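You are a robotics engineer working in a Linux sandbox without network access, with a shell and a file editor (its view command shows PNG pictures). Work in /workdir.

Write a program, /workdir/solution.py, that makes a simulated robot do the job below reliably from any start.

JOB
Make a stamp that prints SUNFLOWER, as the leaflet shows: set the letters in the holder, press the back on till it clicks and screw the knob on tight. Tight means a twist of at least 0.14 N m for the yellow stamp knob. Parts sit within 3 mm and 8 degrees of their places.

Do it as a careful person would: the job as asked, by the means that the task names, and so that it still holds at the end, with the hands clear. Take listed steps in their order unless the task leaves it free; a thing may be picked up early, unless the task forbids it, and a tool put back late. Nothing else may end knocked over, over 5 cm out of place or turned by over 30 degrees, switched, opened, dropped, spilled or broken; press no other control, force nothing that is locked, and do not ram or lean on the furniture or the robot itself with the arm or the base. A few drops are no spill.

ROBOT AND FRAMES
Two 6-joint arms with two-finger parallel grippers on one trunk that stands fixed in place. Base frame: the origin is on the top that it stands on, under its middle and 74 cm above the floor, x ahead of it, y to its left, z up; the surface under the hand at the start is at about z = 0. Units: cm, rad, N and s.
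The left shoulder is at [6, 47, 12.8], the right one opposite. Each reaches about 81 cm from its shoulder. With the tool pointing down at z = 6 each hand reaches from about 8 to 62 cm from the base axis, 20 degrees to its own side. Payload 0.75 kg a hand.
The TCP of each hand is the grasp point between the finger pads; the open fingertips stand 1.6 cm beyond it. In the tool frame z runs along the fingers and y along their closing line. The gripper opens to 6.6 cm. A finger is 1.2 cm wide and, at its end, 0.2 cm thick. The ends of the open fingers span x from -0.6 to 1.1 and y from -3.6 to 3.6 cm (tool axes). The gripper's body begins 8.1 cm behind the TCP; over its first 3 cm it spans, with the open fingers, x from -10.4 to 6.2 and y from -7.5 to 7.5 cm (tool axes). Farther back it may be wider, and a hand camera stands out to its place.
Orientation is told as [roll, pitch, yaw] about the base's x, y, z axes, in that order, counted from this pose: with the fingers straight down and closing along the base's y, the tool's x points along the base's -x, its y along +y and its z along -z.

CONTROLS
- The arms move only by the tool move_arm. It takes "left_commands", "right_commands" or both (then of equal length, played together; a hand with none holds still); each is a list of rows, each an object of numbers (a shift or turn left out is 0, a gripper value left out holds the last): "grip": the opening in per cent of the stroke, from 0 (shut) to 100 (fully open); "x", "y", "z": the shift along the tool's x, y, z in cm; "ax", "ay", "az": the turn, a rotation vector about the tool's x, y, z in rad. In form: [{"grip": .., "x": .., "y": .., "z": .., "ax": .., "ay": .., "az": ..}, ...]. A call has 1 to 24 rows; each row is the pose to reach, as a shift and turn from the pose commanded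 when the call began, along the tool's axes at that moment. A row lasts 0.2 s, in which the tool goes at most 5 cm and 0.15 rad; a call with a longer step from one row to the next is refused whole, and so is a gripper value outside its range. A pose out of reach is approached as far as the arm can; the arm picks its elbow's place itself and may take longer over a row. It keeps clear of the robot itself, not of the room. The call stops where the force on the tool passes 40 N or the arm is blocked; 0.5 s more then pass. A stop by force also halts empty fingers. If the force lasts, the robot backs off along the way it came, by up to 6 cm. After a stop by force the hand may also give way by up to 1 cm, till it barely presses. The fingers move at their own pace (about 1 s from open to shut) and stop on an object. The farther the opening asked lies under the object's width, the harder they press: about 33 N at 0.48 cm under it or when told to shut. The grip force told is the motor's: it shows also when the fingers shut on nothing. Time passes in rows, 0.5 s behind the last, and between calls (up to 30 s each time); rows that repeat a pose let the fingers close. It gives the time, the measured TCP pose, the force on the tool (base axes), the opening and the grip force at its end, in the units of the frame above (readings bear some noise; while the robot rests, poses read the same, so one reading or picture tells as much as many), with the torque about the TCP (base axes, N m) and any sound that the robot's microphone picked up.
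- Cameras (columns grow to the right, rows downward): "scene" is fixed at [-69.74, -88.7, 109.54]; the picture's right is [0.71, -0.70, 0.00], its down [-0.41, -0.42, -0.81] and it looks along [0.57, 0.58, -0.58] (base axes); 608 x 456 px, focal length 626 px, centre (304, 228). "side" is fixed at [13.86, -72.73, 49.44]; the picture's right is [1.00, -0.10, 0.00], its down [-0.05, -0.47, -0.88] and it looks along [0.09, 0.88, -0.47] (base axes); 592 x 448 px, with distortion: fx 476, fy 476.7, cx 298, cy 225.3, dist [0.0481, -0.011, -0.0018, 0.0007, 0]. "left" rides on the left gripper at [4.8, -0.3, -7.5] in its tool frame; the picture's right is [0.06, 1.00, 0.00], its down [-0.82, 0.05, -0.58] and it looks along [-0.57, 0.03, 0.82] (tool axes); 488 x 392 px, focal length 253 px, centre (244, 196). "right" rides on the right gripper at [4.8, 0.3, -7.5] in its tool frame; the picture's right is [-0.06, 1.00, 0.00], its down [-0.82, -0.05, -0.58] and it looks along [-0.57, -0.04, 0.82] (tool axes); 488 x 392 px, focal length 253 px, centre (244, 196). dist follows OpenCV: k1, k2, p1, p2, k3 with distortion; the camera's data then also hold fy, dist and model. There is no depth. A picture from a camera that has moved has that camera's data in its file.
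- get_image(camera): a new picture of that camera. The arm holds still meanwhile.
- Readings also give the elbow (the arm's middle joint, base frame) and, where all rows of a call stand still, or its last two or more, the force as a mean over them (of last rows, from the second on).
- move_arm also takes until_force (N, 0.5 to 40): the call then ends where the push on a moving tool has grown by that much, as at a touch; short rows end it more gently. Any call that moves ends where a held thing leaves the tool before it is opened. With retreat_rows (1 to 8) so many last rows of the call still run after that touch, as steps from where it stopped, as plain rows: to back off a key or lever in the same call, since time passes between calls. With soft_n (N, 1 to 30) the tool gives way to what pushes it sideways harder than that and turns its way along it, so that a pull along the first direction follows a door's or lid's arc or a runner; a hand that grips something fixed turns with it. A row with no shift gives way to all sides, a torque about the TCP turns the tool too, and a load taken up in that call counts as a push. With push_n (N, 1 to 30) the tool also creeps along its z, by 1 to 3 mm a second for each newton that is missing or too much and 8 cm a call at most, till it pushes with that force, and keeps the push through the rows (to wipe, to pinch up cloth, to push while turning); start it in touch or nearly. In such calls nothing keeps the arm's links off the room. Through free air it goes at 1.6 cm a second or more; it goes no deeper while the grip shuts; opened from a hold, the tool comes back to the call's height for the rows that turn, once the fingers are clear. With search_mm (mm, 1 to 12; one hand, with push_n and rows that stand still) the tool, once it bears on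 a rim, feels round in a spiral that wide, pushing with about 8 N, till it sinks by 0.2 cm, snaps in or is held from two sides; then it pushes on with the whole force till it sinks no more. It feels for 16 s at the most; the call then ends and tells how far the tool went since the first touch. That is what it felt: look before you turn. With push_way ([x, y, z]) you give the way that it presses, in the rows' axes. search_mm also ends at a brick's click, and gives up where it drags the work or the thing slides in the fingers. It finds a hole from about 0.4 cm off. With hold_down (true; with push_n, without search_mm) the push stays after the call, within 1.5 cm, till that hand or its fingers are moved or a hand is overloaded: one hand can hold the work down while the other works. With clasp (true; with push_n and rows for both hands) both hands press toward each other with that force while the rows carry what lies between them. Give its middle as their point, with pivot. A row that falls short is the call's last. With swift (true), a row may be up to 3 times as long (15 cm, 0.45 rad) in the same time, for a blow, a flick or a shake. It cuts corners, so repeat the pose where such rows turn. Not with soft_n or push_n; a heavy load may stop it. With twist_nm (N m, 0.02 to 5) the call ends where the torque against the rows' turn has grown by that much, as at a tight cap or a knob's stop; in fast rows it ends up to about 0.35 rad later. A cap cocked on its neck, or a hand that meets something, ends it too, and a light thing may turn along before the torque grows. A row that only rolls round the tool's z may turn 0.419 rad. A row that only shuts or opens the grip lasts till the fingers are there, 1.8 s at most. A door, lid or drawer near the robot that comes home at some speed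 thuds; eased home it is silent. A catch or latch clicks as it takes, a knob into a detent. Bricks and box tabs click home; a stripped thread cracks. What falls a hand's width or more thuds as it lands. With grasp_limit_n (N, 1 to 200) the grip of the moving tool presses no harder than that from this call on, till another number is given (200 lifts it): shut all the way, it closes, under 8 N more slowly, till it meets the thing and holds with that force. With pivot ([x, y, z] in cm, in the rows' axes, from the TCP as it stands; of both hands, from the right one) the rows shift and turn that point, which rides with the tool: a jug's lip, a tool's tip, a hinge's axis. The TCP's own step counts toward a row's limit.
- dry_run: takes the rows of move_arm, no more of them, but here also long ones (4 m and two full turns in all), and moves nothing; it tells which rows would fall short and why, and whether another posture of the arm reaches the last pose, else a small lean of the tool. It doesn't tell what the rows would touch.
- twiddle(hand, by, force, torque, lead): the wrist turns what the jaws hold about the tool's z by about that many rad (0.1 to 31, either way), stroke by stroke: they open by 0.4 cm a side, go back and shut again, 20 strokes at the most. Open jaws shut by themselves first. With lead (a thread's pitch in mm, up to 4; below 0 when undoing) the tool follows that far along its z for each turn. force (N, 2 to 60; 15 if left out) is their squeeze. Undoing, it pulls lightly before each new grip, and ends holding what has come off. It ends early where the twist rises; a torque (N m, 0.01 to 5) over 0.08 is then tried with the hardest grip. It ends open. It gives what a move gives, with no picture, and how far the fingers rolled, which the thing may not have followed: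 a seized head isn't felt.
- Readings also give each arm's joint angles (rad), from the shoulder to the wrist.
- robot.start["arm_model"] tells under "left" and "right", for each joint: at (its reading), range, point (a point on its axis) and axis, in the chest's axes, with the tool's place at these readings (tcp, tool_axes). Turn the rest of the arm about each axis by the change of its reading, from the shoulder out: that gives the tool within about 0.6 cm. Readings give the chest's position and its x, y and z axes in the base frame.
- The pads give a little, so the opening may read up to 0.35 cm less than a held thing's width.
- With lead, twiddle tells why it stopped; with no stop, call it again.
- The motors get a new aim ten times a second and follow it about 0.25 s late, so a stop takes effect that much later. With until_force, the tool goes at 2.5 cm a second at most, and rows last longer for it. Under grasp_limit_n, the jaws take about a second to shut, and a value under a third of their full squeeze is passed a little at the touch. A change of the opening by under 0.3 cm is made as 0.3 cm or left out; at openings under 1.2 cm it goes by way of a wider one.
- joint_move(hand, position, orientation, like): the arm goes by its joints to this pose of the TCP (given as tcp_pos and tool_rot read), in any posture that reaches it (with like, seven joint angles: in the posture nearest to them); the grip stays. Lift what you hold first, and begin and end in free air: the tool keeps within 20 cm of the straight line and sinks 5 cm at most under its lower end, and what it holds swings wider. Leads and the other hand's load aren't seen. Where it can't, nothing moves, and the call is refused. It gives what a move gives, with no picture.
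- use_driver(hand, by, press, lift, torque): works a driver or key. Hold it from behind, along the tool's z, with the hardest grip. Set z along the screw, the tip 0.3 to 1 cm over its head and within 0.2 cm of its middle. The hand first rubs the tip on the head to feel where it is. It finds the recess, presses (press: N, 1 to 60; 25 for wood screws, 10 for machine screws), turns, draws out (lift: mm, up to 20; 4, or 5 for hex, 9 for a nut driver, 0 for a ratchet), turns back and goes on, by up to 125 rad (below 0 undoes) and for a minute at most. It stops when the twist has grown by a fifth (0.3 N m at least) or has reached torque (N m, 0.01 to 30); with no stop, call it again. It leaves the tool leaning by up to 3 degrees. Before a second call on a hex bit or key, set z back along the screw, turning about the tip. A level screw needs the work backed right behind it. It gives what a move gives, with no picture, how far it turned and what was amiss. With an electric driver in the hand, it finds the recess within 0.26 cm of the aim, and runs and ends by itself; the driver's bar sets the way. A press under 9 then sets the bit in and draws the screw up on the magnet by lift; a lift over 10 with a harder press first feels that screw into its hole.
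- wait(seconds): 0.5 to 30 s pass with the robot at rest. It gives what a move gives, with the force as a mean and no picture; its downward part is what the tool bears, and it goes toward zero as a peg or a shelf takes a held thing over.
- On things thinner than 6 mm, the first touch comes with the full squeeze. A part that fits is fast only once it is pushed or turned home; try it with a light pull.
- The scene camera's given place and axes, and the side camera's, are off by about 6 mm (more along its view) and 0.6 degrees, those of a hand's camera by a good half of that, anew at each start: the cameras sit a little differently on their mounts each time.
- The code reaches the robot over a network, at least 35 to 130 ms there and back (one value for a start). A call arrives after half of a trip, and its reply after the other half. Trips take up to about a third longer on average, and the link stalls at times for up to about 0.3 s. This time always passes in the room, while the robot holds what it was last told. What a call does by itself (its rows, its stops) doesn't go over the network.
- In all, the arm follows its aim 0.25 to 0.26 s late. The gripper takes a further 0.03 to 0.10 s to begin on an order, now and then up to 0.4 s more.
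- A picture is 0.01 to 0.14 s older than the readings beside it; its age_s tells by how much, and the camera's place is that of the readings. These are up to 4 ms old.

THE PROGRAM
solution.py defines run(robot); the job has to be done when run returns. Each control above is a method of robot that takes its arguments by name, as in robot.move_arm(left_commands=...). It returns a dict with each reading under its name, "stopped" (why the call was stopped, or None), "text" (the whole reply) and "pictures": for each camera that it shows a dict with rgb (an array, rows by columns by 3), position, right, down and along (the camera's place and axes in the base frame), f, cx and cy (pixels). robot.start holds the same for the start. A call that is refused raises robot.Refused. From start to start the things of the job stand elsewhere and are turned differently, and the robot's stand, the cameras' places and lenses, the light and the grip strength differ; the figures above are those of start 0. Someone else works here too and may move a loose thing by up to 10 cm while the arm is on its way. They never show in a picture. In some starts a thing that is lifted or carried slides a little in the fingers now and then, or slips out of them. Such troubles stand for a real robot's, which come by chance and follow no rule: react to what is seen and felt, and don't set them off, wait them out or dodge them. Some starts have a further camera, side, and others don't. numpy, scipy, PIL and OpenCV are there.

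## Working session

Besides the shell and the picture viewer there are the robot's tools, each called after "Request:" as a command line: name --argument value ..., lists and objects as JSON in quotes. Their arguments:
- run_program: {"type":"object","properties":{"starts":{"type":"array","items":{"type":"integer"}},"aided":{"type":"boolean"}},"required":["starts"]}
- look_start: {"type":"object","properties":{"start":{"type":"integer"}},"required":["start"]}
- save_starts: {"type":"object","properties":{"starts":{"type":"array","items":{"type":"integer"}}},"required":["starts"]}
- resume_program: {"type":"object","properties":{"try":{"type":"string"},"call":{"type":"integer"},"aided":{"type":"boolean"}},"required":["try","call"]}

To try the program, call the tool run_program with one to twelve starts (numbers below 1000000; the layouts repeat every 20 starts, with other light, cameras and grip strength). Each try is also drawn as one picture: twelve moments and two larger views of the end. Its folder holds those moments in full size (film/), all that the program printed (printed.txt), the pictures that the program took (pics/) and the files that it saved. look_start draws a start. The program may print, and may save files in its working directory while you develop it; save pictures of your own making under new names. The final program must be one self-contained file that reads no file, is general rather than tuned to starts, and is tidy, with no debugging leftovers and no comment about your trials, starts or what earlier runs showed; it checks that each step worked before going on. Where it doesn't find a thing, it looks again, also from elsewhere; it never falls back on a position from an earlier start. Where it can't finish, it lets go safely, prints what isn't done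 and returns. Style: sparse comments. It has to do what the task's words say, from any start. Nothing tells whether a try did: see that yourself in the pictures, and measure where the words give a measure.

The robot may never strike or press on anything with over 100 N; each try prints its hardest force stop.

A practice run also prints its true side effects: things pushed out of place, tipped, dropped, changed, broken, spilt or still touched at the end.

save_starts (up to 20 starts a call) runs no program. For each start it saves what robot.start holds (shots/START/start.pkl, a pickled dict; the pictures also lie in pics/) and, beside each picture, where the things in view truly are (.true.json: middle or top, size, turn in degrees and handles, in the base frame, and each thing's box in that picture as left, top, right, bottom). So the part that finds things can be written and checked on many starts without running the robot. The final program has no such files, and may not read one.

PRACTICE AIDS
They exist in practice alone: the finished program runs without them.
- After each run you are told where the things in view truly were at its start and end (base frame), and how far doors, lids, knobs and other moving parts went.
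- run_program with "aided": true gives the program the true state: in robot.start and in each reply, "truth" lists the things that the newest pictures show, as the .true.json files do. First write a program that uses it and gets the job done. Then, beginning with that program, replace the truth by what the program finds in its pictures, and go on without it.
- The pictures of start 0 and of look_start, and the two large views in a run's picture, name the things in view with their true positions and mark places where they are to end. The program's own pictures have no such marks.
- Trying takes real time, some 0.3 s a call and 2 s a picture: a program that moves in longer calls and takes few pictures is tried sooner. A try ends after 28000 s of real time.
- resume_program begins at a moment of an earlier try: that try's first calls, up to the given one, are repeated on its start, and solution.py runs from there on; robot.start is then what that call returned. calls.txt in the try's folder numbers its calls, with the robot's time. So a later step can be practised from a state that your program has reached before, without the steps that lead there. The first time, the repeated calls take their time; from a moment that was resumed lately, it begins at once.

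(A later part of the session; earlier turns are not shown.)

```bash
cd /workdir; cat src/d_vision.py src/e_arm.py
```

```text
# ------------------------------------------------------------------ vision

GAMMA = 2.4
MAT_HUE = np.array([-0.54, 0, 0.03], np.float32)


def ramp(v, low, high):
    return np.clip((v - low) / (high - low), 0, 1)


def sample(image, uv):
    points = uv.reshape(-1, 2).astype(np.float32)
    padded = np.zeros((len(points) // 1024 + 1, 1024, 2), np.float32)
    padded.reshape(-1, 2)[:len(points)] = points
    out = cv2.remap(image, padded, None, cv2.INTER_LINEAR, borderMode=cv2.BORDER_REPLICATE)
    return out.reshape((-1,) + image.shape[2:])[:len(points)].reshape(uv.shape[:-1] + image.shape[2:])


class View:
    """A picture, its camera's pose T and, per pixel, how well the colour suits each stuff."""

    def __init__(self, picture):
        axes = np.c_[picture['right'], picture['down'], picture['along']]
        self.told = pose(picture['position'], Rotation.from_matrix(axes).as_matrix())
        self.T = self.told
        self.f, self.centre = picture['f'], np.array([picture['cx'], picture['cy']]) - 0.5
        self.size = np.array(picture['rgb'].shape[1::-1])
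        self.light = cv2.GaussianBlur(picture['rgb'].astype(np.float32) ** GAMMA, (0, 0), 0.6)
        self.rgb = self.light ** (1 / GAMMA)
        self.fingers = []
        colour = np.log(self.rgb + 8)
        teal = colour[::3, ::3][colour[::3, ::3, 1] - colour[::3, ::3, 0] > 0.35]
        if len(teal) > 500:
            colour -= np.clip(np.median(teal - teal[:, 1:2], 0) - MAT_HUE, -0.07, 0.07) * 0.7
        self.colour = colour
        red, green, blue = colour.transpose(2, 0, 1)
        mat = ramp(green - red, 0.2, 0.42)
        warm = ramp(red - blue, 0.1, 0.3) * ramp(red - green, -0.12, -0.02)
        grey = (1 - ramp(red - blue, 0.2, 0.4)) * (1 - mat)
        dark = np.maximum(grey * (1 - ramp(green, 4.8, 5.2)), 1 - ramp(green, 3.5, 4.0))
        white = grey * (0.4 + 0.6 * ramp(green, 4.3, 5.0))
        yellow = ramp(2 * green - blue - red, 0.25, 0.6) * (1 - mat)
        rubber = np.maximum(ramp(red - green, 0.3, 0.55), 0.7 * (1 - mat) * (1 - ramp(green, 3.8, 4.4)))
        brown = ramp(red - green, 0.02, 0.09) * (0.3 + 0.7 * ramp(red - green - 0.4 * (red - blue), -0.02, 0.02))
        self.halves = np.dstack([mat, warm, dark, white]), np.dstack([yellow, rubber, brown, np.full_like(mat, 0.7)])
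        self.suits = np.dstack(self.halves)

    def suit(self, uv):
        return np.concatenate([sample(half, uv) for half in self.halves], -1)

    def project(self, X):
        c = apply(inv(self.T), X)
        return c[..., :2] / np.maximum(c[..., 2:], 0.1) * self.f + self.centre, c[..., 2]

    def rays(self, uv):
        d = (np.asarray(uv, float) - self.centre) / self.f
        return np.concatenate([d, np.ones(d.shape[:-1] + (1,))], -1) @ self.T[:3, :3].T

    def at_height(self, uv, z):
        d = self.rays(uv)
        return self.T[:3, 3] + d * (z - self.T[2, 3]) / np.minimum(d[..., 2:], -1e-3)

    def inside(self, uv, margin=3):
        return ((uv > margin) & (uv < self.size - 1 - margin)).all(-1)

    def hand(self):
        return [Thing(f.shape, self.T @ f.T) for f in self.fingers]

    def cast(self, uv, things):
        """What the pixels show: depth, index of the thing (-1 for none), stuff and normal."""
        rays = self.rays(uv)
        depth, which = np.full(len(uv), 1e3), np.full(len(uv), -1)
        stuff, normal = np.full(len(uv), ANY), np.zeros((len(uv), 3))
        for i, thing in enumerate(things):
            R = thing.T[:3, :3]
            ray, d, solid, n = thing.shape.cast(apply(inv(thing.T), self.T[:3, 3]), rays @ R)
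            near = d < depth[ray]
            ray = ray[near]
            depth[ray], which[ray] = d[near], i
            stuff[ray], normal[ray] = thing.shape.stuff[solid[near]], n[near] @ R.T
        return depth, which, stuff, normal


Edges = namedtuple('Edges', 'points across sides lit line')
Marks = namedtuple('Marks', 'points across uv weight')


def pick(rows, keep):
    return type(rows)(*(column[keep] for column in rows))


def visible_edges(view, thing, scene, spacing=5.0):
    """Points of the thing at which the picture should show an edge, and what lies on either side."""
    s = thing.shape
    X = apply(thing.T, s.points)
    uv, depth = view.project(X)
    eye = apply(inv(thing.T), view.T[:3, 3]) - s.points
    front1, front2 = (eye * s.n1).sum(1) > 0, (eye * s.n2).sum(1) > 0
    sharp = (s.n1 * s.n2).sum(1) < 0.7
    keep = np.nonzero((depth > 1) & view.inside(uv, 4)
                      & ((front1 != front2) | front1 & (sharp | (s.owner < 0))))[0]
    run = view.project(X[keep] + s.steps[keep] @ thing.T[:3, :3].T)[0] - uv[keep]
    length = norm(run, axis=1)
    line = s.owner[keep] < 0
    count = np.cumsum(length / np.where(line, 2.5 * spacing, spacing)).astype(int)
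    chosen = (np.diff(count, prepend=0) > 0) & (s.to_end[keep] * length / norm(s.steps[keep], axis=1) > 2)
    keep, line, across = keep[chosen], line[chosen], unit(run[chosen])[:, ::-1] * [1, -1]
    uv, depth = uv[keep], depth[keep]
    things = [thing] + [t for t in scene if t is not thing] + view.hand()
    probes = uv[:, None] + np.array([-2.5, -0.3, 0.3, 2.5])[:, None] * across[:, None]
    d, which, stuff, normal = (a.reshape((len(uv), 4) + a.shape[1:])
                               for a in view.cast(probes.reshape(-1, 2), things))
    slack = 0.05 + 0.012 * depth
    free = (d[:, 1:3].min(1) > depth - slack) & (d.min(1) > depth - 8 * slack)
    own = ((which[:, 1:3] == 0) & (abs(d[:, 1:3] - depth[:, None]) < slack[:, None])).any(1)
    bent = (normal[:, 1] * normal[:, 2]).sum(1) < 0.8
    change = stuff[:, 1] != stuff[:, 2]
    clean = (stuff[:, 0] == stuff[:, 1]) & (stuff[:, 2] == stuff[:, 3])
    clean |= (stuff[:, :3] == (WOOD, WOOD, RED)).all(1) | (stuff[:, 1:] == (RED, WOOD, WOOD)).all(1)
    clean &= change | ((normal[:, ::2] * normal[:, 1::2]).sum(2).min(1) > 0.8)
    apart = abs(d[:, 1] - d[:, 2]) > 0.5
    ok = free & own & clean & np.where(line, (stuff == MAT).all(1), change | bent | apart)
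    lit = np.where(change, 0, normal[:, 2, 2] - normal[:, 1, 2])
    return pick(Edges(s.points[keep], across, stuff[:, 1:3], lit, line), ok)


def find_marks(view, thing, edges, reach):
    """Searches the picture across each expected edge, up to reach pixels to either side."""
    uv = view.project(apply(thing.T, edges.points))[0]
    offsets = np.arange(-2 * np.ceil(reach) - 5, 2 * np.ceil(reach) + 6) / 2
    grid = uv[:, None] + offsets[:, None] * edges.across[:, None]
    side = edges.across[:, ::-1] * [1, -1] * np.where(edges.line, 2.4, 0.8)[:, None]
    linear = np.mean([sample(view.light, grid + k * side[:, None]) for k in range(-2, 3)], 0)
    profile = linear ** (1 / GAMMA)
    suits = view.suit(grid)
    suits[..., MAT + 1:] = np.maximum(suits[..., MAT + 1:], 0.25 * (1 - suits[..., MAT, None]))
    rows = np.arange(len(uv))
    rise = profile[:, 6:-2] - profile[:, 2:-6]
    light = profile.mean(2)
    ridge = 3 * (light[:, 4:-4] - np.maximum(light[:, 8:], light[:, :-8]) / 2
                 - (light[:, 8:] + light[:, :-8]) / 4)
    strength = np.where(edges.line[:, None], ridge, norm(rise, axis=2))
    fit = (0.1 + suits[rows, :-8, edges.sides[:, 0]]) * (0.1 + suits[rows, 8:, edges.sides[:, 1]]) / 1.21
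    fit *= np.where(edges.lit[:, None] * rise.sum(2) < -0.3 * norm(rise, axis=2), 0.35, 1)
    left, mid, right = strength[:, :-2], strength[:, 1:-1], strength[:, 2:]
    scale = np.where(edges.line, 8, 25)[:, None]
    quality = np.where((mid >= left) & (mid > right) & (mid > 4), fit[:, 1:-1] * mid / (abs(mid) + scale), 0)
    quality *= view.inside(grid[:, 5:-5], 2)
    best = (quality * np.exp(-0.5 * (offsets[5:-5] / reach) ** 2)).argmax(1)
    # Blur is symmetric in linear light only, so the exact place is taken there.
    step = np.einsum('nok,nk->no', linear[:, 4:] - linear[:, :-4], rise[rows, best + 1])
    peak = np.where(edges.line[:, None], np.pad(ridge, ((0, 0), (2, 2)), 'edge'), step)
    top = best + 2 + np.argmax([peak[rows, best + k] for k in (2, 3, 4)], 0)
    a, b, c = (peak[rows, top + k] for k in (-1, 0, 1))
    shift = offsets[2:-2][top] + 0.25 * np.clip((a - c) / np.minimum(a - 2 * b + c, -1e-6), -1, 1)
    return Marks(edges.points, edges.across, uv + shift[:, None] * edges.across, quality[rows, best])


def misfit(view, thing, marks):
    """Pixel residuals of the marks and their derivatives by nudges of the camera and of the thing."""
    D = inv(view.T) @ thing.T
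    c = apply(D, marks.points)
    xy = c[:, :2] / c[:, 2:]
    residual = ((xy * view.f + view.centre - marks.uv) * marks.across).sum(1)
    g = np.c_[marks.across, -(marks.across * xy).sum(1)] * view.f / c[:, 2:]
    h = g @ D[:3, :3]
    return residual, -np.c_[g, np.cross(c, g)], np.c_[h, np.cross(marks.points, h)]


def trust(residual, marks, width):
    return marks.weight * np.maximum(1 - (residual / width) ** 2, 0) ** 2


def sigmas(shift, angle):
    return np.diag(1 / np.r_[np.broadcast_to(shift, 3), np.broadcast_to(angle, 3) * DEG] ** 2)


PIXEL_SIGMA = 0.8


def align(movers, sightings, reaches):
    """Fits the poses of views and things to the edges in the pictures.

    movers: (view or thing, prior pose, prior information). sightings: (view, thing, scene).
    Returns the information on the movers and, per sighting, the share of edges found and their number.
    """
    slot = {id(m[0]): slice(6 * i, 6 * i + 6) for i, m in enumerate(movers)}
    for reach in reaches:
        found = []
        for view, thing, scene in sightings:
            edges = visible_edges(view, thing, scene, 5.0 if thing.shape.radii.max() > 5 else 3.0)
            if reach > 6:
                edges = pick(edges, edges.sides[:, 0] != edges.sides[:, 1])
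            found.append(find_marks(view, thing, edges, reach))
        for width in np.geomspace(1.5 * reach, max(1.2, 0.4 * reach), 5):
            H, b, shares = np.zeros((6 * len(movers),) * 2), np.zeros(6 * len(movers)), []
            for mover, prior, info in movers:
                s = slot[id(mover)]
                H[s, s] += info
                b[s] += info @ gap(mover.T, prior)
            for (view, thing, _), marks in zip(sightings, found):
                residual, *derivatives = misfit(view, thing, marks)
                J = np.zeros((len(residual), len(b)))
                for owner, derivative in zip((view, thing), derivatives):
                    if id(owner) in slot:
                        J[:, slot[id(owner)]] = derivative
                w = trust(residual, marks, width) / max(PIXEL_SIGMA, 0.25 * width) ** 2
                H += J.T * w @ J
                b -= J.T @ (w * residual)
                good = (marks.weight > 0.1) & (abs(residual) < 1)
                shares.append((good.sum() / max(len(good), 1), good.sum()))
            step = np.linalg.solve(H, b)
            for mover, _, _ in movers:
                mover.T = nudge(mover.T, step[slot[id(mover)]])
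    return H, np.array(shares)


def search_pose(view, board, covariance, rng):
    """Coarse camera pose: the one, drawn around view.T, at which the mat's outline and colour fit best."""
    x, y = np.meshgrid(np.arange(-40, 40, 0.5), np.arange(-60, 60, 0.5))
    eye = view.T[:3, 3]
    ray, _, solid, _ = board.shape.cast(eye, np.c_[x.ravel(), y.ravel(), np.full(x.size, MAT_TOP)] - eye)
    chart = np.zeros(x.size, np.float32)
    chart[ray] = board.shape.stuff[solid] == MAT
    uv = rng.uniform(0, view.size - 1, (3000, 2))
    uv = uv[view.cast(uv, view.hand())[1] < 0]
    seen = sample(view.suits[..., MAT].copy(), uv)
    weight = 1 - 0.6 * sample(view.suits[..., DARK].copy(), uv)
    local = view.rays(uv) @ view.T[:3, :3]
    mean, spread_, prior = np.zeros(6), covariance, np.linalg.inv(covariance)
    for blur in (3, 3, 2, 2, 1.5, 1.5, 1, 1, 1, 1):
        smooth = cv2.GaussianBlur(chart.reshape(x.shape), (0, 0), blur)
        draws = rng.multivariate_normal(mean, spread_, 500)
        poses = np.array([nudge(view.T, d) for d in draws])
        rays = local @ poses[:, :3, :3].transpose(0, 2, 1)
        t = (MAT_TOP - poses[:, None, 2, 3:]) / np.minimum(rays[..., 2:], -1e-2)
        expected = sample(smooth, (poses[:, None, :2, 3] + rays[..., :2] * t + [40, 60]).clip(0, 300) * 2)
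        cost = (expected - seen) ** 2 @ weight + 0.5 * np.einsum('ni,ij,nj->n', draws, prior, draws)
        best = draws[np.argsort(cost)[:40]]
        spread_ = 0.7 * np.cov(best.T) + 0.3 * spread_
        mean = best.mean(0)
    return nudge(view.T, mean)


# -------------------------------------------------------------------- arms

STROKE = 6.6
JOINT_STEP = np.array([0.07, 0.06, 0.09, 0.12, 0.12, 0.13])
JOINT_STIFFNESS = np.array([360, 360, 400, 140, 140, 140])


class Setback(Exception):
    """A step went wrong; another attempt may put it right."""


def fit_mount(view, width):
    """The camera's pose in the tool's frame, from the outlines of the fingers."""
    points, runs = [], []
    for s in FINGERS:
        for a, b in finger_outline(s):
            p = spread(a, b, 0.2) + (0, s * width / 2, 0)
            points.append(p)
            runs.append(p + 0.01 * (b - a))
    points, runs = np.vstack(points), np.vstack(runs)
    prior, info, hand = view.T, sigmas(0.35, 0.35), Thing(None, np.eye(4))
    uv = view.project(points)[0]
    across = unit(view.project(runs)[0] - uv)[:, ::-1] * [1, -1]
    across[view.cast(uv + 1.5 * across, fingers_at(np.eye(4), width))[1] >= 0] *= -1
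    shifts = corners(np.arange(-12, 13) / 10, np.arange(-12, 13) / 10, np.arange(-6, 7) / 4)
    uv = view.project(points - shifts[:, None] @ prior[:3, :3].T)[0]
    dark = cv2.GaussianBlur(view.suits[..., DARK] - 0.3 * view.rgb.mean(2) / 100, (0, 0), 1.5)
    score = (sample(dark, uv - 3 * across) - sample(dark, uv + 3 * across)).clip(-0.5, 0.5).sum(1)
    view.T = prior @ pose(shifts[np.argmax(score - 2 * (shifts ** 2).sum(1))])
    n = len(points)
    edges = Edges(points, across, np.tile((DARK, ANY), (n, 1)), np.ones(n), np.zeros(n, bool))
    for reach in (5, 3, 2, 2):
        marks = find_marks(view, hand, pick(edges, view.inside(view.project(points)[0], 6)), reach)
        for band in np.geomspace(1.5 * reach, 0.5 * reach, 5):
            residual, J, _ = misfit(view, hand, marks)
            w = trust(residual, marks, band)
            view.T = nudge(view.T, np.linalg.solve(J.T * w @ J + info, info @ gap(view.T, prior) - J.T @ (w * residual)))
    return view.T


class Arm:
    """One arm. Poses are true ones in the board's frame; the readings' errors are learnt from pictures."""

    def __init__(self, robot, side, base):
        self.robot, self.side = robot, side
        self.sign = 1 if side == 'left' else -1
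        self.shoulder = pose((6, 47 * self.sign, 12.8))
        self.stand = base @ self.shoulder
        self.errors = np.zeros(9)
        self.doubt = np.diag(np.r_[[0.025] * 3, [0.05] * 3, 1.5, 1.5, 0.3] ** 2)
        self.rest = np.zeros(6)
        self.drag = np.zeros((6, 2))
        self.drag_doubt = np.array([np.diag(v) ** 2.0 for v in ((1, 1), (8, 5), (4, 2), (1, 1), (2, 1), (1, 1))])
        self.read(robot.start)
        self.aim = self.shoulder @ forward(self.q)
        self.synced = False
        self.load, self.grip, self.grip_seen = None, None, False
        view = View(robot.start['pictures'][side])
        view.T = inv(self.aim) @ view.told
        self.mount = fit_mount(view, self.width)
        view.fingers = fingers_at(inv(self.mount), STROKE)
        self.lens, self.window = view, cv2.blur(cv2.erode(contours(view)[..., 3], np.ones((21, 21))), (9, 9))

    def read(self, reply):
        """Takes the joint readings, sharpened by the finer reading of the TCP."""
        s = -self.sign
        q = np.array(reply[self.side + '_joint angles'])[[0, 1, 3, 4, 5, 6]] * [s, 1, 1, s, 1, s]
        points, axes, T = chain(q)
        J = np.cross(axes, T[:3, 3] - points).T
        miss = reply[self.side + '_tcp_pos'] - self.shoulder[:3, 3] - T[:3, 3]
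        self.q = q + J.T @ np.linalg.solve(J @ J.T + 25 ** 2 * np.eye(3), miss)
        self.width, self.reply = reply[self.side + '_width'], reply

    def modelled(self, q, errors):
        return pose(errors[6:]) @ self.stand @ forward(q + errors[:6])

    def tool(self, q=None):
        return nudge(self.modelled(self.q if q is None else q, self.errors), self.rest)

    def solve(self, poses):
        """The readings at which the tool is at the poses, and how far these are inside the joints' ranges."""
        q = inverse(inv(self.stand) @ pose(-self.errors[6:]) @ poses @ inv(nudge(np.eye(4), self.rest)))
        q -= self.errors[:6]
        return q, (np.minimum(q - JOINT_LOW, JOINT_HIGH - q) * [3, 1, 1, 1, 1, 1]).min(1)

    def joints(self, T):
        q, slack = self.solve(T[None])
        if slack[0] < 0:
            raise Setback('a pose is out of reach')
        return q[0]

    def learn(self, camera, predicted, J, covariance, for_good):
        if for_good:
            gain = self.doubt @ J.T @ np.linalg.inv(covariance)
            self.errors = self.errors + gain @ gap(predicted, camera)
            self.doubt = self.doubt - gain @ J @ self.doubt
        self.rest = gap(self.modelled(self.q, self.errors), camera @ inv(self.mount))

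    def expected_camera(self):
        """The camera's pose, its derivative by the errors and its covariance."""
        T = self.modelled(self.q, self.errors) @ self.mount
        J = np.array([gap(T, self.modelled(self.q, self.errors + 1e-5 * e) @ self.mount) for e in np.eye(9)]).T / 1e-5
        return T, J, J @ self.doubt @ J.T + np.linalg.inv(sigmas(0.12, 0.3))

    def lead(self, q, way):
        """The order that brings the joints to q against sag and friction, moving in the given directions."""
        far = norm(forward(q)[:2, 3]) - 45
        sag = np.array([0, 20 + 0.65 * far, 6.7, 0, -0.5, 0])
        friction = np.array([3.2, 20 + 0.33 * far, 7.5, 2.5, 3.3, 4])
        return q + (way * (friction + self.drag[:, 1]) - sag - self.drag[:, 0]) / 1000

    def learn_drag(self, before, q):
        for j in np.nonzero(abs(q - before) > 0.02)[0]:
            h, doubt = np.array([1, -np.sign(q[j] - before[j])]), self.drag_doubt[j]
            gain = doubt @ h / (h @ doubt @ h + 4)
            self.drag[j] += gain * np.clip(1000 * (self.q[j] - q[j]), -12, 12)
            doubt += 0.03 * np.eye(2) - np.outer(gain, h @ doubt)

    def play(self, poses, grip=None, **options):
        """One call through poses given as the robot reads them. Returns why it stopped, if it did."""
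        rows = [dict(zip(('x', 'y', 'z', 'ax', 'ay', 'az'), gap(self.aim, T).tolist())) for T in poses]
        if grip is not None:
            rows[0]['grip'] = float(np.clip(100 * grip / STROKE, 0, 100))
        self.read(self.robot.move_arm(**{self.side + '_commands': rows}, **options))
        halted = 'commanded pose is now' in self.reply['text']
        self.aim = self.shoulder @ forward(self.q) if halted else poses[-1]
        self.synced &= not (halted or self.reply['stopped'])
        return self.reply['stopped']

    def order(self, orders, grip=None):
        poses, last = [], self.aim
        for q in orders:
            T = self.shoulder @ forward(q)
            d = gap(last, T)
            n = int(max(norm(d[:3]) / 4.8, norm(d[3:]) / 0.145)) + 1
            poses += [nudge(last, d * (i + 1) / n) for i in range(n)]
            last = T
        for i in range(0, len(poses), 24):
            if self.play(poses[i:i + 24], grip):
                raise Setback(self.reply['stopped'])

    def follow(self, path, grip=None, hold=0, extra=0):
        """Moves through joint readings, leading each joint by its friction."""
        orders, last = [], self.q
        for q in path:
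            way = np.clip((q - last) / 0.0015, -1, 1)
            if not orders and len(path) > 1:
                orders.append(self.lead(last, way))
            orders.append(self.lead(q, way) + extra)
            last = np.where(abs(way) == 1, q, last)
        self.order(orders + orders[-1:] * hold, grip)

    def sync(self):
        """Rises a little by an absolute order, after which the commanded pose is known exactly."""
        self.aim = self.shoulder @ forward(self.lead(self.q, 0))
        self.aim[2, 3] += 0.5
        angles = Rotation.from_matrix(self.aim[:3, :3] @ DOWN).as_euler('xyz')
        self.read(self.robot.joint_move(hand=self.side, position=self.aim[:3, 3].tolist(), orientation=angles.tolist()))
        self.synced = True

    def swing(self, path, grip=None):
        before = self.q if len(path) < 5 else path[-5]
        self.follow(path, grip)
        self.learn_drag(before, path[-1])

    def line(self, *goals, step=1.5, hold=0):
        start, path = self.tool(), []
        for T in goals:
            d = gap(start, T)
            n = int(max(norm(d[:3]) / step, norm(d[3:]) / 0.1)) + 1
            path += [self.joints(nudge(start, d * t)) for t in eased(n)]
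            start = T
        self.follow(path, hold=hold)

    def settle(self, T, across=0.06, upward=0.15, tries=4):
        q, extra = self.joints(T), np.zeros(6)
        for _ in range(tries):
            miss = T[:3, 3] - self.tool()[:3, 3]
            if norm(miss[:2]) < across and abs(miss[2]) < upward:
                break
            wanted = q - self.q
            self.follow([q], extra=extra * (extra * wanted > 0))
            extra = np.clip(0.6 * (q - self.q), -0.005, 0.005) * (wanted * (q - self.q) > 0) * [0, 1, 1, 0, 0, 0]

    def shut(self, force=200):
        self.play([self.aim], 0, grasp_limit_n=force)

    def open(self, width):
        for _ in range(3):
            self.play([self.aim], width)
            if self.width > width - 0.3:
                return
        raise Setback('the fingers do not open')

    def wrench(self):
        return np.r_[self.reply[self.side + '_ft_force'], self.reply[self.side + '_ft_torque']]

    def bear(self, force):
        """Changes the order so that the tool presses straight down with about that force."""
        points, axes, T = chain(self.q)
        J = np.c_[np.cross(axes, T[:3, 3] - points) / 100, axes]
        excess = J @ (self.wrench() - np.r_[force * EZ, 0 * EZ])
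        ordered = inverse((inv(self.shoulder) @ self.aim)[None])[0]
        self.order([ordered + np.clip(excess / JOINT_STIFFNESS, -0.02, 0.02)] * 3)

    def roll(self, angle, sink=0, step=0.4, **options):
        n = int(abs(angle) / step) + 1
        return self.play([nudge(self.aim, np.r_[0, 0, sink, 0, 0, angle] * (i + 1) / n) for i in range(n)], **options)


def eased(n):
    """Fractions of a way in about n steps, the first and last ones shorter."""
    steps = np.r_[0.5, np.ones(n - 1), 0.5, 0.25] if n > 1 else np.array([2.0, 1.0])
    return np.cumsum(steps) / steps.sum()
```

```bash
cd /workdir; cat src/f_find.py src/g_world.py
```

```text
# ---------------------------------------------------------- finding things

def find_board(pictures):
    """The board's pose in the base frame: the rectangle that holds most mat and least table."""
    x, y = np.meshgrid(np.arange(-20, 90, 0.5), np.arange(-80, 80, 0.5))
    votes = np.zeros(x.shape, np.float32)
    for name, picture in pictures.items():
        view = View(picture)
        uv, depth = view.project(np.dstack([x, y, np.full_like(x, MAT_TOP)]))
        vote = sample(view.suits[..., MAT] - view.suits[..., WOOD], uv) * (view.inside(uv) & (depth > 1))
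        votes += vote * (0.3 if name in ('left', 'right') else 1)
    best = (-np.inf, None)
    for yaw in np.arange(-20, 21, 2) * DEG:
        M = cv2.getRotationMatrix2D((110, 160), yaw / DEG, 1)
        score = cv2.blur(cv2.warpAffine(votes, M, votes.shape[::-1]), [int(2 * s) + 1 for s in BOARD_SIZE])
        _, top, _, at = cv2.minMaxLoc(score)
        u, v = cv2.invertAffineTransform(M) @ (*at, 1)
        best = max(best, (top * (1 - 0.3 * abs(yaw)), (u / 2 - 20, v / 2 - 80, 0, yaw)))
    return flat(*best[1])


def draw_glyph(strokes):
    image = np.zeros((200, 200), np.uint8)
    cv2.polylines(image, [np.int32(np.array(s) * [40, -40] + 100) for s in strokes], False, 255, 16)
    return cv2.resize(image, (50, 50), interpolation=cv2.INTER_AREA) / 255


INK = np.array([draw_glyph(strokes) for strokes in GLYPHS.values()])
# Each printed face: its middle, right and up in the peg's frame, and half the letter's height.
PRINTS = (((0, 0, PEG_LENGTH), -EY, EX, 0.325),
          ((-PEG_WIDTH / 2, 0, 3.3), -EY, EZ, 0.41), ((PEG_WIDTH / 2, 0, 3.3), EY, EZ, 0.41))


def read_peg(view, peg, scene):
    """Weighs each letter and quarter turn by the label and the side print, and turns the peg's frame to the best."""
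    spots = corners(np.linspace(-1.75, 1.75, 15), np.linspace(-1.6, 1.6, 13), [0])[:, :2]
    things = [peg] + [t for t in scene if t is not peg] + view.hand()
    for quarter, (middle, right, up, size) in itertools.product(range(4), PRINTS):
        face = peg.T @ spin(quarter * np.pi / 2 * EZ) @ pose(middle, np.c_[right, up, np.cross(right, up)])
        eye = apply(inv(face), view.T[:3, 3])
        pixels = (view.f / norm(eye)) ** 2 * eye[2] / norm(eye)
        if eye[2] < 0.3 * norm(eye) or pixels < 25:
            continue
        inner = spots[abs(spots[:, 0]) * size < 0.6]
        uv, depth = view.project(apply(face, np.c_[inner * size, 0 * inner[:, 0]]))
        seen, which, _, _ = view.cast(uv, things)
        clear = view.inside(uv) & (which == 0) & (abs(seen - depth) < 0.1)
        if clear.mean() < 0.7:
            continue
        rays = view.rays(uv[clear, None] + 1.1 * corners((-1, 0, 1), (-1, 0, 1), [0])[:, :2]) @ face[:3, :3]
        at = (eye - rays * eye[2] / rays[..., 2:])[..., :2] / size
        column, row = np.clip(at * [10, -10] + 25, 0, 49).astype(int).transpose(2, 0, 1)
        drawn = np.log(1 - 0.93 * INK[:, row, column].mean(2)) / GAMMA
        trend = np.linalg.qr(np.c_[inner[clear], np.ones(clear.sum())])[0]
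        shade = sample(view.colour, uv[clear]).mean(1)
        shade, drawn = shade - trend @ (trend.T @ shade), drawn - drawn @ trend @ trend.T
        depth = np.clip(drawn @ shade / (drawn ** 2).sum(1), 0.6, 1.6)
        left = ((shade - depth[:, None] * drawn) ** 2).mean(1)
        peg.ink[:, quarter] += min(pixels / 10, 12) * np.log(((shade ** 2).mean() + 0.002) / (left + 0.002))
    letter, quarter = np.unravel_index(peg.ink.argmax(), peg.ink.shape)
    quarter %= 2 if list(GLYPHS)[letter] in HALF_TURN_ALIKE else 4
    R = spin(quarter * np.pi / 2 * EZ)
    peg.T, peg.ink, peg.doubt = peg.T @ R, np.roll(peg.ink, -quarter, 1), adjoint(R).T @ peg.doubt @ adjoint(R)
    return R


SIDES = unit(np.array([(np.cos(2.39996 * i), np.sin(2.39996 * i), z / np.sqrt(1 - z * z))
                       for i, z in enumerate(np.linspace(-0.993, 0.993, 140))]))


@functools.cache
def probes(shape):
    """For each side that the shape may be seen from: points on its edges and faces, with weights."""
    thing, rng, rows = Thing(shape, np.eye(4)), np.random.default_rng(0), []
    view = View({'rgb': np.zeros((4, 4, 3)), 'position': 0 * EZ, 'right': EX, 'down': EY, 'along': EZ,
                 'f': 700, 'cx': 200, 'cy': 200})
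    view.size = np.array([400, 400])
    for side in SIDES:
        right = unit(np.cross(side, EZ))
        view.T = pose(shape.middle + 40 * side, np.c_[right, np.cross(-side, right), -side])
        edges = visible_edges(view, thing, [], 2.0)
        chosen = np.linspace(0, len(edges.points) - 1, 40).astype(int)
        uv = rng.uniform(-1, 1, (1500, 2)) * shape.radius * 18 + 200
        depth, which, stuff, _ = view.cast(uv, [thing])
        count = np.bincount(stuff[which == 0], minlength=ANY + 1) * (np.arange(ANY + 1) != ANY)
        chance = np.cumsum(((which == 0) / np.sqrt(np.maximum(count, 1))[stuff])[np.argsort(stuff)])
        faces = np.argsort(stuff)[np.searchsorted(chance, (np.arange(20) + 0.5) / 20 * chance[-1])]
        rows.append((np.r_[edges.points[chosen], view.T[:3, 3] + view.rays(uv[faces]) * depth[faces, None]],
                     edges.across[chosen] @ view.T[:3, :2].T, stuff[faces], len(edges.points)))
    points, across, stuff, length = map(np.array, zip(*rows))
    return points, across, stuff, np.sqrt(length / length.max())


@functools.lru_cache(1)
def contours(view):
    """Per pixel: the structure tensor of the colours, and whether the fingers leave it free."""
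    gx, gy = (cv2.Sobel(view.colour, cv2.CV_32F, *d) / 8 for d in ((1, 0), (0, 1)))
    tensor = cv2.GaussianBlur(np.dstack([(gx * gx).mean(2), (gx * gy).mean(2), (gy * gy).mean(2)]), (0, 0), 0.9)
    free = np.zeros(tensor.shape[:2], np.float32)
    free[2:-2, 2:-2] = 1
    for finger in view.hand():
        for vertices, _ in finger.shape.solids:
            uv = view.project(apply(finger.T, vertices))[0]
            cv2.fillConvexPoly(free, cv2.convexHull(np.int32(uv.clip(-9999, 9999))), 0)
    return np.dstack([tensor, cv2.erode(free, np.ones((3, 3)))])


def rate(view, shape, poses):
    """How well the picture shows the shape at each of the poses."""
    points, across, stuff, weight = probes(shape)
    D = inv(view.T) @ poses
    R = D[:, :3, :3]
    side = ((-np.einsum('nji,nj->ni', R, D[:, :3, 3]) - shape.middle) @ SIDES.T).argmax(1)
    c = points[side] @ R.transpose(0, 2, 1) + D[:, None, :3, 3]
    rays = c[..., :2] / np.maximum(c[..., 2:], 0.1)
    uv = (rays * view.f + view.centre).clip(-9, 999)
    xx, xy, yy, free = sample(contours(view), uv).transpose(2, 0, 1)
    n = unit((across[side] @ R.transpose(0, 2, 1))[..., :2])
    over = (xx[:, :40] * n[..., 0] ** 2 + 2 * xy[:, :40] * n[..., 0] * n[..., 1] + yy[:, :40] * n[..., 1] ** 2).clip(0)
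    strength = (np.sqrt(over) - np.sqrt(((xx + yy)[:, :40] - over).clip(0))).clip(0)
    suit = np.take_along_axis(view.suit(uv[:, 40:]), stuff[side][..., None], 2)[..., 0]
    return (np.c_[strength / (strength + 0.025) - 0.25, suit - 0.65] * free).sum(1) * weight[side]


def hunt(view, shape, poses, shake, rounds):
    """The best pose that comes of rating the given ones and shaking the best of them."""
    for scale in rounds:
        best = poses[np.argsort(-rate(view, shape, poses))[:25]]
        poses = np.r_[best, shake(np.repeat(best, 24, 0), scale)]
    return poses[rate(view, shape, poses).argmax()]


def guess_pose(view, shape, uv, anchor, stance, rng):
    """Hunts for the shape with the anchor (a middle and a spread) at the pixel, in a stance or in any (None)."""
    eye, n = view.T[:3, 3], 1200 if stance is not None and shape is not BACK else 5000
    rough, upright_peg = np.full(3, stance is None), shape is PEG and stance == 0

    def lowest(poses):
        corner = shape.vertices[(poses[:, 2, :3] @ shape.vertices.T).argmin(1)]
        return np.einsum('nij,nj->ni', poses[:, :3, :3], corner) + poses[:, :3, 3]

    def lower(poses, level):
        ray = poses[:, :3, :3] @ shape.middle + poses[:, :3, 3] - eye
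        poses[:, :3, 3] += ray * ((level - lowest(poses)[:, 2]) / np.minimum(ray[:, 2], -1))[:, None]
        return poses

    def supported(poses):
        middle, low = poses[:, :3, :3] @ shape.middle + poses[:, :3, 3], lowest(poses)
        if stance is None:
            return poses[low[:, 2] > ground(low) - 0.01]
        return poses[abs(low[:, 2] - (peg_footing if upright_peg else ground)(middle)) < 0.01]

    def shake(poses, scale):
        level, middle = lowest(poses)[:, 2], poses[:, :3, :3] @ shape.middle + poses[:, :3, 3]
        angles = rng.normal(size=(len(poses), 3)) * scale * 0.3 / shape.radius * np.maximum(rough, EZ)
        moved = turns(angles) @ poses
        moved[:, :3, 3] = middle + rng.normal(size=middle.shape) * 0.15 * scale - moved[:, :3, :3] @ shape.middle
        return supported(lower(moved, level))

    level = rng.choice([0, MAT_TOP] + [RACK_Z - NECK_LENGTH, SEATED_Z] * upright_peg, n)
    poses = turns(rng.uniform(0, 2 * np.pi, (n, 1)) * EZ)
    if stance is not None:
        poses = poses @ spin(stance * EY)
    elif shape is BACK:
        poses = poses @ turns(rng.normal(size=(n, 3)) * (0.06, 0.2, 0))
    else:
        rolls = rng.normal(size=(n, 1)) * rng.choice([0.03, 0.4], (n, 1))
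        poses = poses @ turns(rng.uniform(0, 2.3, (n, 1)) * EY) @ turns(rolls * EZ)
    if stance is None:
        level = np.where(rng.random(n) < 0.7, level, rng.choice([REST_Z, RACK_Z, RIM_Z, POST_Z], n))
    held = np.einsum('nij,nj->ni', poses[:, :3, :3], anchor[0] + rng.uniform(-1, 1, (n, 3)) * anchor[1])
    height = level + held[:, 2] - lowest(poses)[:, 2]
    poses[:, :3, 3] = view.at_height(uv, height[:, None]) - held
    poses = supported(poses)
    rounds = (1, 0.6, 0.35) if stance is not None else (1.5, 1, 1, 0.6, 0.6, 0.35)
    return hunt(view, shape, poses, shake, rounds) if len(poses) else None


def blobs(view, mask, height, least, most):
    """Middles of the mask's patches whose area, seen at that height, lies between least and most."""
    _, _, stats, middles = cv2.connectedComponentsWithStats(np.uint8(mask & (contours(view)[..., 3] > 0)))
    far = view.project(view.at_height(middles[1:], height))[1]
    area = stats[1:, cv2.CC_STAT_AREA] * (far / view.f) ** 2
    return middles[1:][(area > least) & (area < most) & (stats[1:, cv2.CC_STAT_AREA] > 2)]


def seeds(view, rng):
    """Pixels at which a part may show: the pixel, the part's shape, the stuff seen, its anchor and its stances."""
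    red, green, blue = view.colour.transpose(2, 0, 1)
    white = np.uint8((abs(red - blue) < 0.19) & (abs(red - green) < 0.11) & (green > 4.6))
    for step in (cv2.MORPH_CLOSE, cv2.MORPH_OPEN):
        white = cv2.morphologyEx(white, step, np.ones((3, 3)))
    for uv in blobs(view, white > 0, 5, 0.7, 5.5):
        yield uv, PEG, WHITE, ((0, 0, PEG_LENGTH), (0.25, 0.25, 0)), (0, np.pi / 2)
    for uv in blobs(view, green - blue > 0.75, 3.5, 2, 20):
        yield uv, KNOB, YELLOW, ((0, 0, 2.6), (0.6, 0.6, 0.6)), (0, np.pi / 2, np.pi)
    rows, columns = np.nonzero(cv2.erode(np.uint8(view.suits[..., BROWN] > 0.8), np.ones((7, 7))))
    for i in rng.permutation(len(rows))[:25]:
        yield np.array([columns[i], rows[i]], float), BACK, BROWN, ((0, 0, BACK_THICKNESS), (1, 9.5, 0)), (0,)
    redness = red - green
    for uv in blobs(view, (redness > 0.3) & (redness > cv2.blur(redness, (13, 13)) + 0.12), 1.5, 0.04, 2):
        yield uv, PEG, RED, ((0, 0, 0.1), (0.5, 0.5, 0.1)), (np.pi / 2, 0)


# --------------------------------------------------------------- the world

def centred(grip, shape):
    """The pose in the tool's frame nearest to grip at which both pads lie flat on the shape."""
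    closing = grip[1, :3]
    k = abs(closing).argmax()
    normal = unit(closing * (1, 1, 0)) if shape is KNOB and k < 2 else np.sign(closing[k]) * np.eye(3)[k]
    grip = pose(EZ) @ spin(np.cross(grip[:3, :3] @ normal, EY)) @ pose(-EZ) @ grip
    return pose(-apply(grip, shape.middle) * EY) @ grip


class World:
    """What the hand cameras have shown of the table."""

    def __init__(self, robot):
        self.robot, self.rng = robot, np.random.default_rng(0)
        self.base = inv(find_board(robot.start['pictures']))
        self.arms = [Arm(robot, side, self.base) for side in ('left', 'right')]
        self.board, self.holder = Thing(BOARD, np.eye(4)), Thing(HOLDER, HOLDER_HOME)
        self.leaflet = Thing(LEAFLET, np.eye(4))
        self.parts, self.hints = [], []
        self.cells = corners(np.arange(-33, 22, 3), np.arange(-54, 55, 3), [2])
        self.unseen = 1.0 * (abs(self.cells[:, :2] - (-4.5, 0)) < (19, 38)).all(1)
        for arm in self.arms:
            self.look(arm, robot.start['pictures'][arm.side])

    def things(self):
        return [self.board, self.holder] + self.parts

    def furniture(self, arm):
        return [self.leaflet, Thing(TRUNK, pose(arm.errors[6:]) @ self.base)]

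    def ceiling(self):
        """The height above which a hand and its load pass over everything."""
        standing = [t for t in self.things() if all(t is not arm.load for arm in self.arms)]
        return max(t.heights().max() for t in standing) + 1.3

    def lose(self, part):
        """Forgets a part, and marks the table around it for another search."""
        self.parts.remove(part)
        self.unseen += 3 * np.exp(-0.5 * (norm((self.cells - part.middle())[:, :2], axis=1) / 7) ** 2)

    def look(self, arm, picture=None):
        view = View(picture or self.robot.get_image(camera=arm.side)['pictures'][arm.side])
        view.fingers = fingers_at(inv(arm.mount), arm.width)
        if self.locate(arm, view):
            self.discover(view)
            for part in self.parts:
                if part.shape is PEG and not part.fitted:
                    R = read_peg(view, part, self.things())
                    if part is arm.load:
                        arm.grip = arm.grip @ R
            uv, depth = view.project(self.cells)
            clear = view.cast(uv, self.things())[0] > depth - 1
            self.unseen *= 1 - sight(arm, view.T[None], self.cells, EZ, 34)[0] * np.where(clear, 0.95, 0.5)
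        return view

    def locate(self, arm, view):
        """Fits the camera, then each known part, then all together. Returns whether the picture made sense."""
        expected, J, covariance = arm.expected_camera()
        camera = (view, expected, np.linalg.inv(covariance))
        fixed = [(view, t, self.things()) for t in (self.board, self.holder)]
        vague = np.trace(covariance[:3, :3])
        for widen in (1, 4, 16):
            view.T = expected
            if vague > 0.3 or widen > 1:
                view.T = search_pose(view, self.board, covariance * widen, self.rng)
            self.carry(arm, view)
            reaches = (8, 5, 3, 2) if vague * widen > 0.1 else (4, 2.5)
            share, count = align([(view, expected, camera[2] / widen)], fixed, reaches)[1][0]
            if share > 0.35 or count < 40 * share:
                break
        else:
            view.T = expected
            self.carry(arm, view)
            return False
        self.carry(arm, view)
        holder = self.holder.T
        movers = [camera, (self.holder, HOLDER_HOME, sigmas((0.05, 0.05, 0.01), (0.1, 0.4, 0.3)))]
        movers += filter(None, [self.track(view, part) for part in list(self.parts) if part is not arm.load])
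        H, shares = align(movers, [(view, t, self.things()) for t in [self.board] + [m[0] for m in movers[1:]]], (2, 1.5))
        doubts = np.linalg.inv(H)
        for i, (part, _, _) in enumerate(movers[2:], 2):
            part.doubt = doubts[6 * i:6 * i + 6, 6 * i:6 * i + 6]
        if shares[1, 1] < 25:
            self.holder.T = holder
        arm.learn(view.T, expected, J, covariance, shares[0, 1] > 60)
        if arm.load:
            self.track_load(arm, view)
        return True

    def carry(self, arm, view):
        if arm.load:
            arm.load.T = view.T @ inv(arm.mount) @ arm.grip

    def refit(self, view, part, doubt, astray):
        """Fits a part near its pose or, failing that, farther astray. Returns the share found and the prior used."""
        def shake(poses, scale):
            return poses @ nudges(self.rng.multivariate_normal(np.zeros(6), astray * scale ** 2, len(poses)))

        start, results = part.T, []
        for prior in (doubt, doubt + astray):
            if results:
                part.T = hunt(view, part.shape, shake(np.tile(start, (1500, 1, 1)), 1), shake, (0.4, 0.2, 0.1))
            mover = (part, part.T, np.linalg.inv(prior))
            share, count = align([mover], [(view, part, self.things())], (3, 2, 1.5))[1][0]
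            results.append((share * min(count / 8, 1) - 0.1 * len(results), part.T, mover))
            if results[-1][0] > 0.7:
                break
        share, part.T, mover = max(results, key=lambda result: result[0])
        return share, mover

    def track(self, view, part):
        uv, depth = view.project(part.middle())
        if not view.inside(uv, -part.shape.radius * view.f / max(depth, 1)):
            return None
        expected = len(visible_edges(view, part, self.things(), 3.0).points)
        if expected < 14:
            return None
        before = part.T
        drift = part.drift(0.03, 0.3) if part.fitted else part.drift(0.1, 3.5 / part.shape.radius)
        share, mover = self.refit(view, part, part.doubt + drift, 16 * drift + 4 * part.doubt)
        if share > 0.5:
            part.nearest = min(part.nearest, norm(part.middle() - view.T[:3, 3]))
            return mover
        part.T = before
        if expected >= 25 and share < (0.2 if part.fitted else 0.4):
            self.lose(part)
        return None

    def track_load(self, arm, view):
        part = arm.load
        arm.grip = centred(arm.grip, part.shape)
        self.carry(arm, view)
        A = adjoint(inv(arm.grip) @ pose(EZ))
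        doubt, astray = (A @ np.linalg.inv(sigmas((shift, 0.02, shift), (0.5, angle, 0.5))) @ A.T
                         for shift, angle in ((0.12, 2), (0.5, 15)))
        share, _ = self.refit(view, part, doubt, astray)
        arm.grip_seen = share > 0.45
        if arm.grip_seen:
            arm.grip = arm.mount @ inv(view.T) @ part.T
        self.carry(arm, view)

    def discover(self, view):
        backs = 0
        for uv, shape, stuff, anchor, stances in seeds(view, self.rng):
            around = uv + 1.5 * corners((-1, 0, 1), (-1, 0, 1), [0])[:, :2]
            _, which, seen, _ = view.cast(around, self.things() + [self.leaflet])
            twins = [part for part in self.parts if part.shape is shape and shape is not PEG]
            if ((which < 0) | (which > 1) | (which == 1) & (seen == ANY) | (seen == BROWN) & (stuff != WHITE)).any():
                continue
            backs += shape is BACK
            if shape is BACK and backs > 2 or any(t.fitted or t in [a.load for a in self.arms] for t in twins):
                continue
            part = self.identify(view, shape, uv, anchor, stances)
            if part:
                self.parts = [p for p in self.parts if p not in twins] + [part]

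    def identify(self, view, shape, uv, anchor, stances):
        """The part that explains a seed, if one does. Likelier stances are favoured."""
        found = []
        for rank, stance in enumerate(stances + (None,)):
            T = guess_pose(view, shape, uv, anchor, stance, self.rng)
            if T is None:
                continue
            part = Thing(shape, T, stance is not None and shape is not BACK)
            prior = (part, T, np.linalg.inv(part.drift(0.5, 15 / shape.radius)))
            H, [(share, count)] = align([prior], [(view, part, self.things())], (3, 2, 1.5))
            part.doubt, part.nearest = np.linalg.inv(H), norm(part.middle() - view.T[:3, 3])
            score = rate(view, shape, part.T[None])[0]
            apart = min(part.distance(t) for t in self.things())
            grounded = part.resting or -0.3 < apart < 0.5
            fits = share > 0.65 and count >= 14 and score > 12 and apart > -0.3 and grounded
            found.append((fits, score + 10 * share - 2.5 * rank, part))
            if fits and share > 0.8 and part.resting:
                break
        fits, merit, part = max(found, key=lambda entry: entry[:2], default=(False, 0, None))
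        if not fits and merit > 10 and all(norm(part.middle() - p) > 3 for _, _, p in self.hints):
            self.hints.append((merit, shape, part.middle()))
        return part if fits else None


def sight(arm, cameras, points, normals, near):
    """How well the arm's camera, at each of its poses, would show each point; near is the distance wanted."""
    lens = arm.lens
    rays = points - cameras[:, None, :3, 3]
    c = rays @ cameras[:, :3, :3]
    uv = (c[..., :2] / np.maximum(c[..., 2:], 0.1) * lens.f + lens.centre).clip(-9, 999)
    facing = -(unit(rays) * normals).sum(2)
    return sample(arm.window, uv) * ramp(norm(rays, axis=2), near + 4, near - 6) * ramp(facing, 0.2, 0.7)
```

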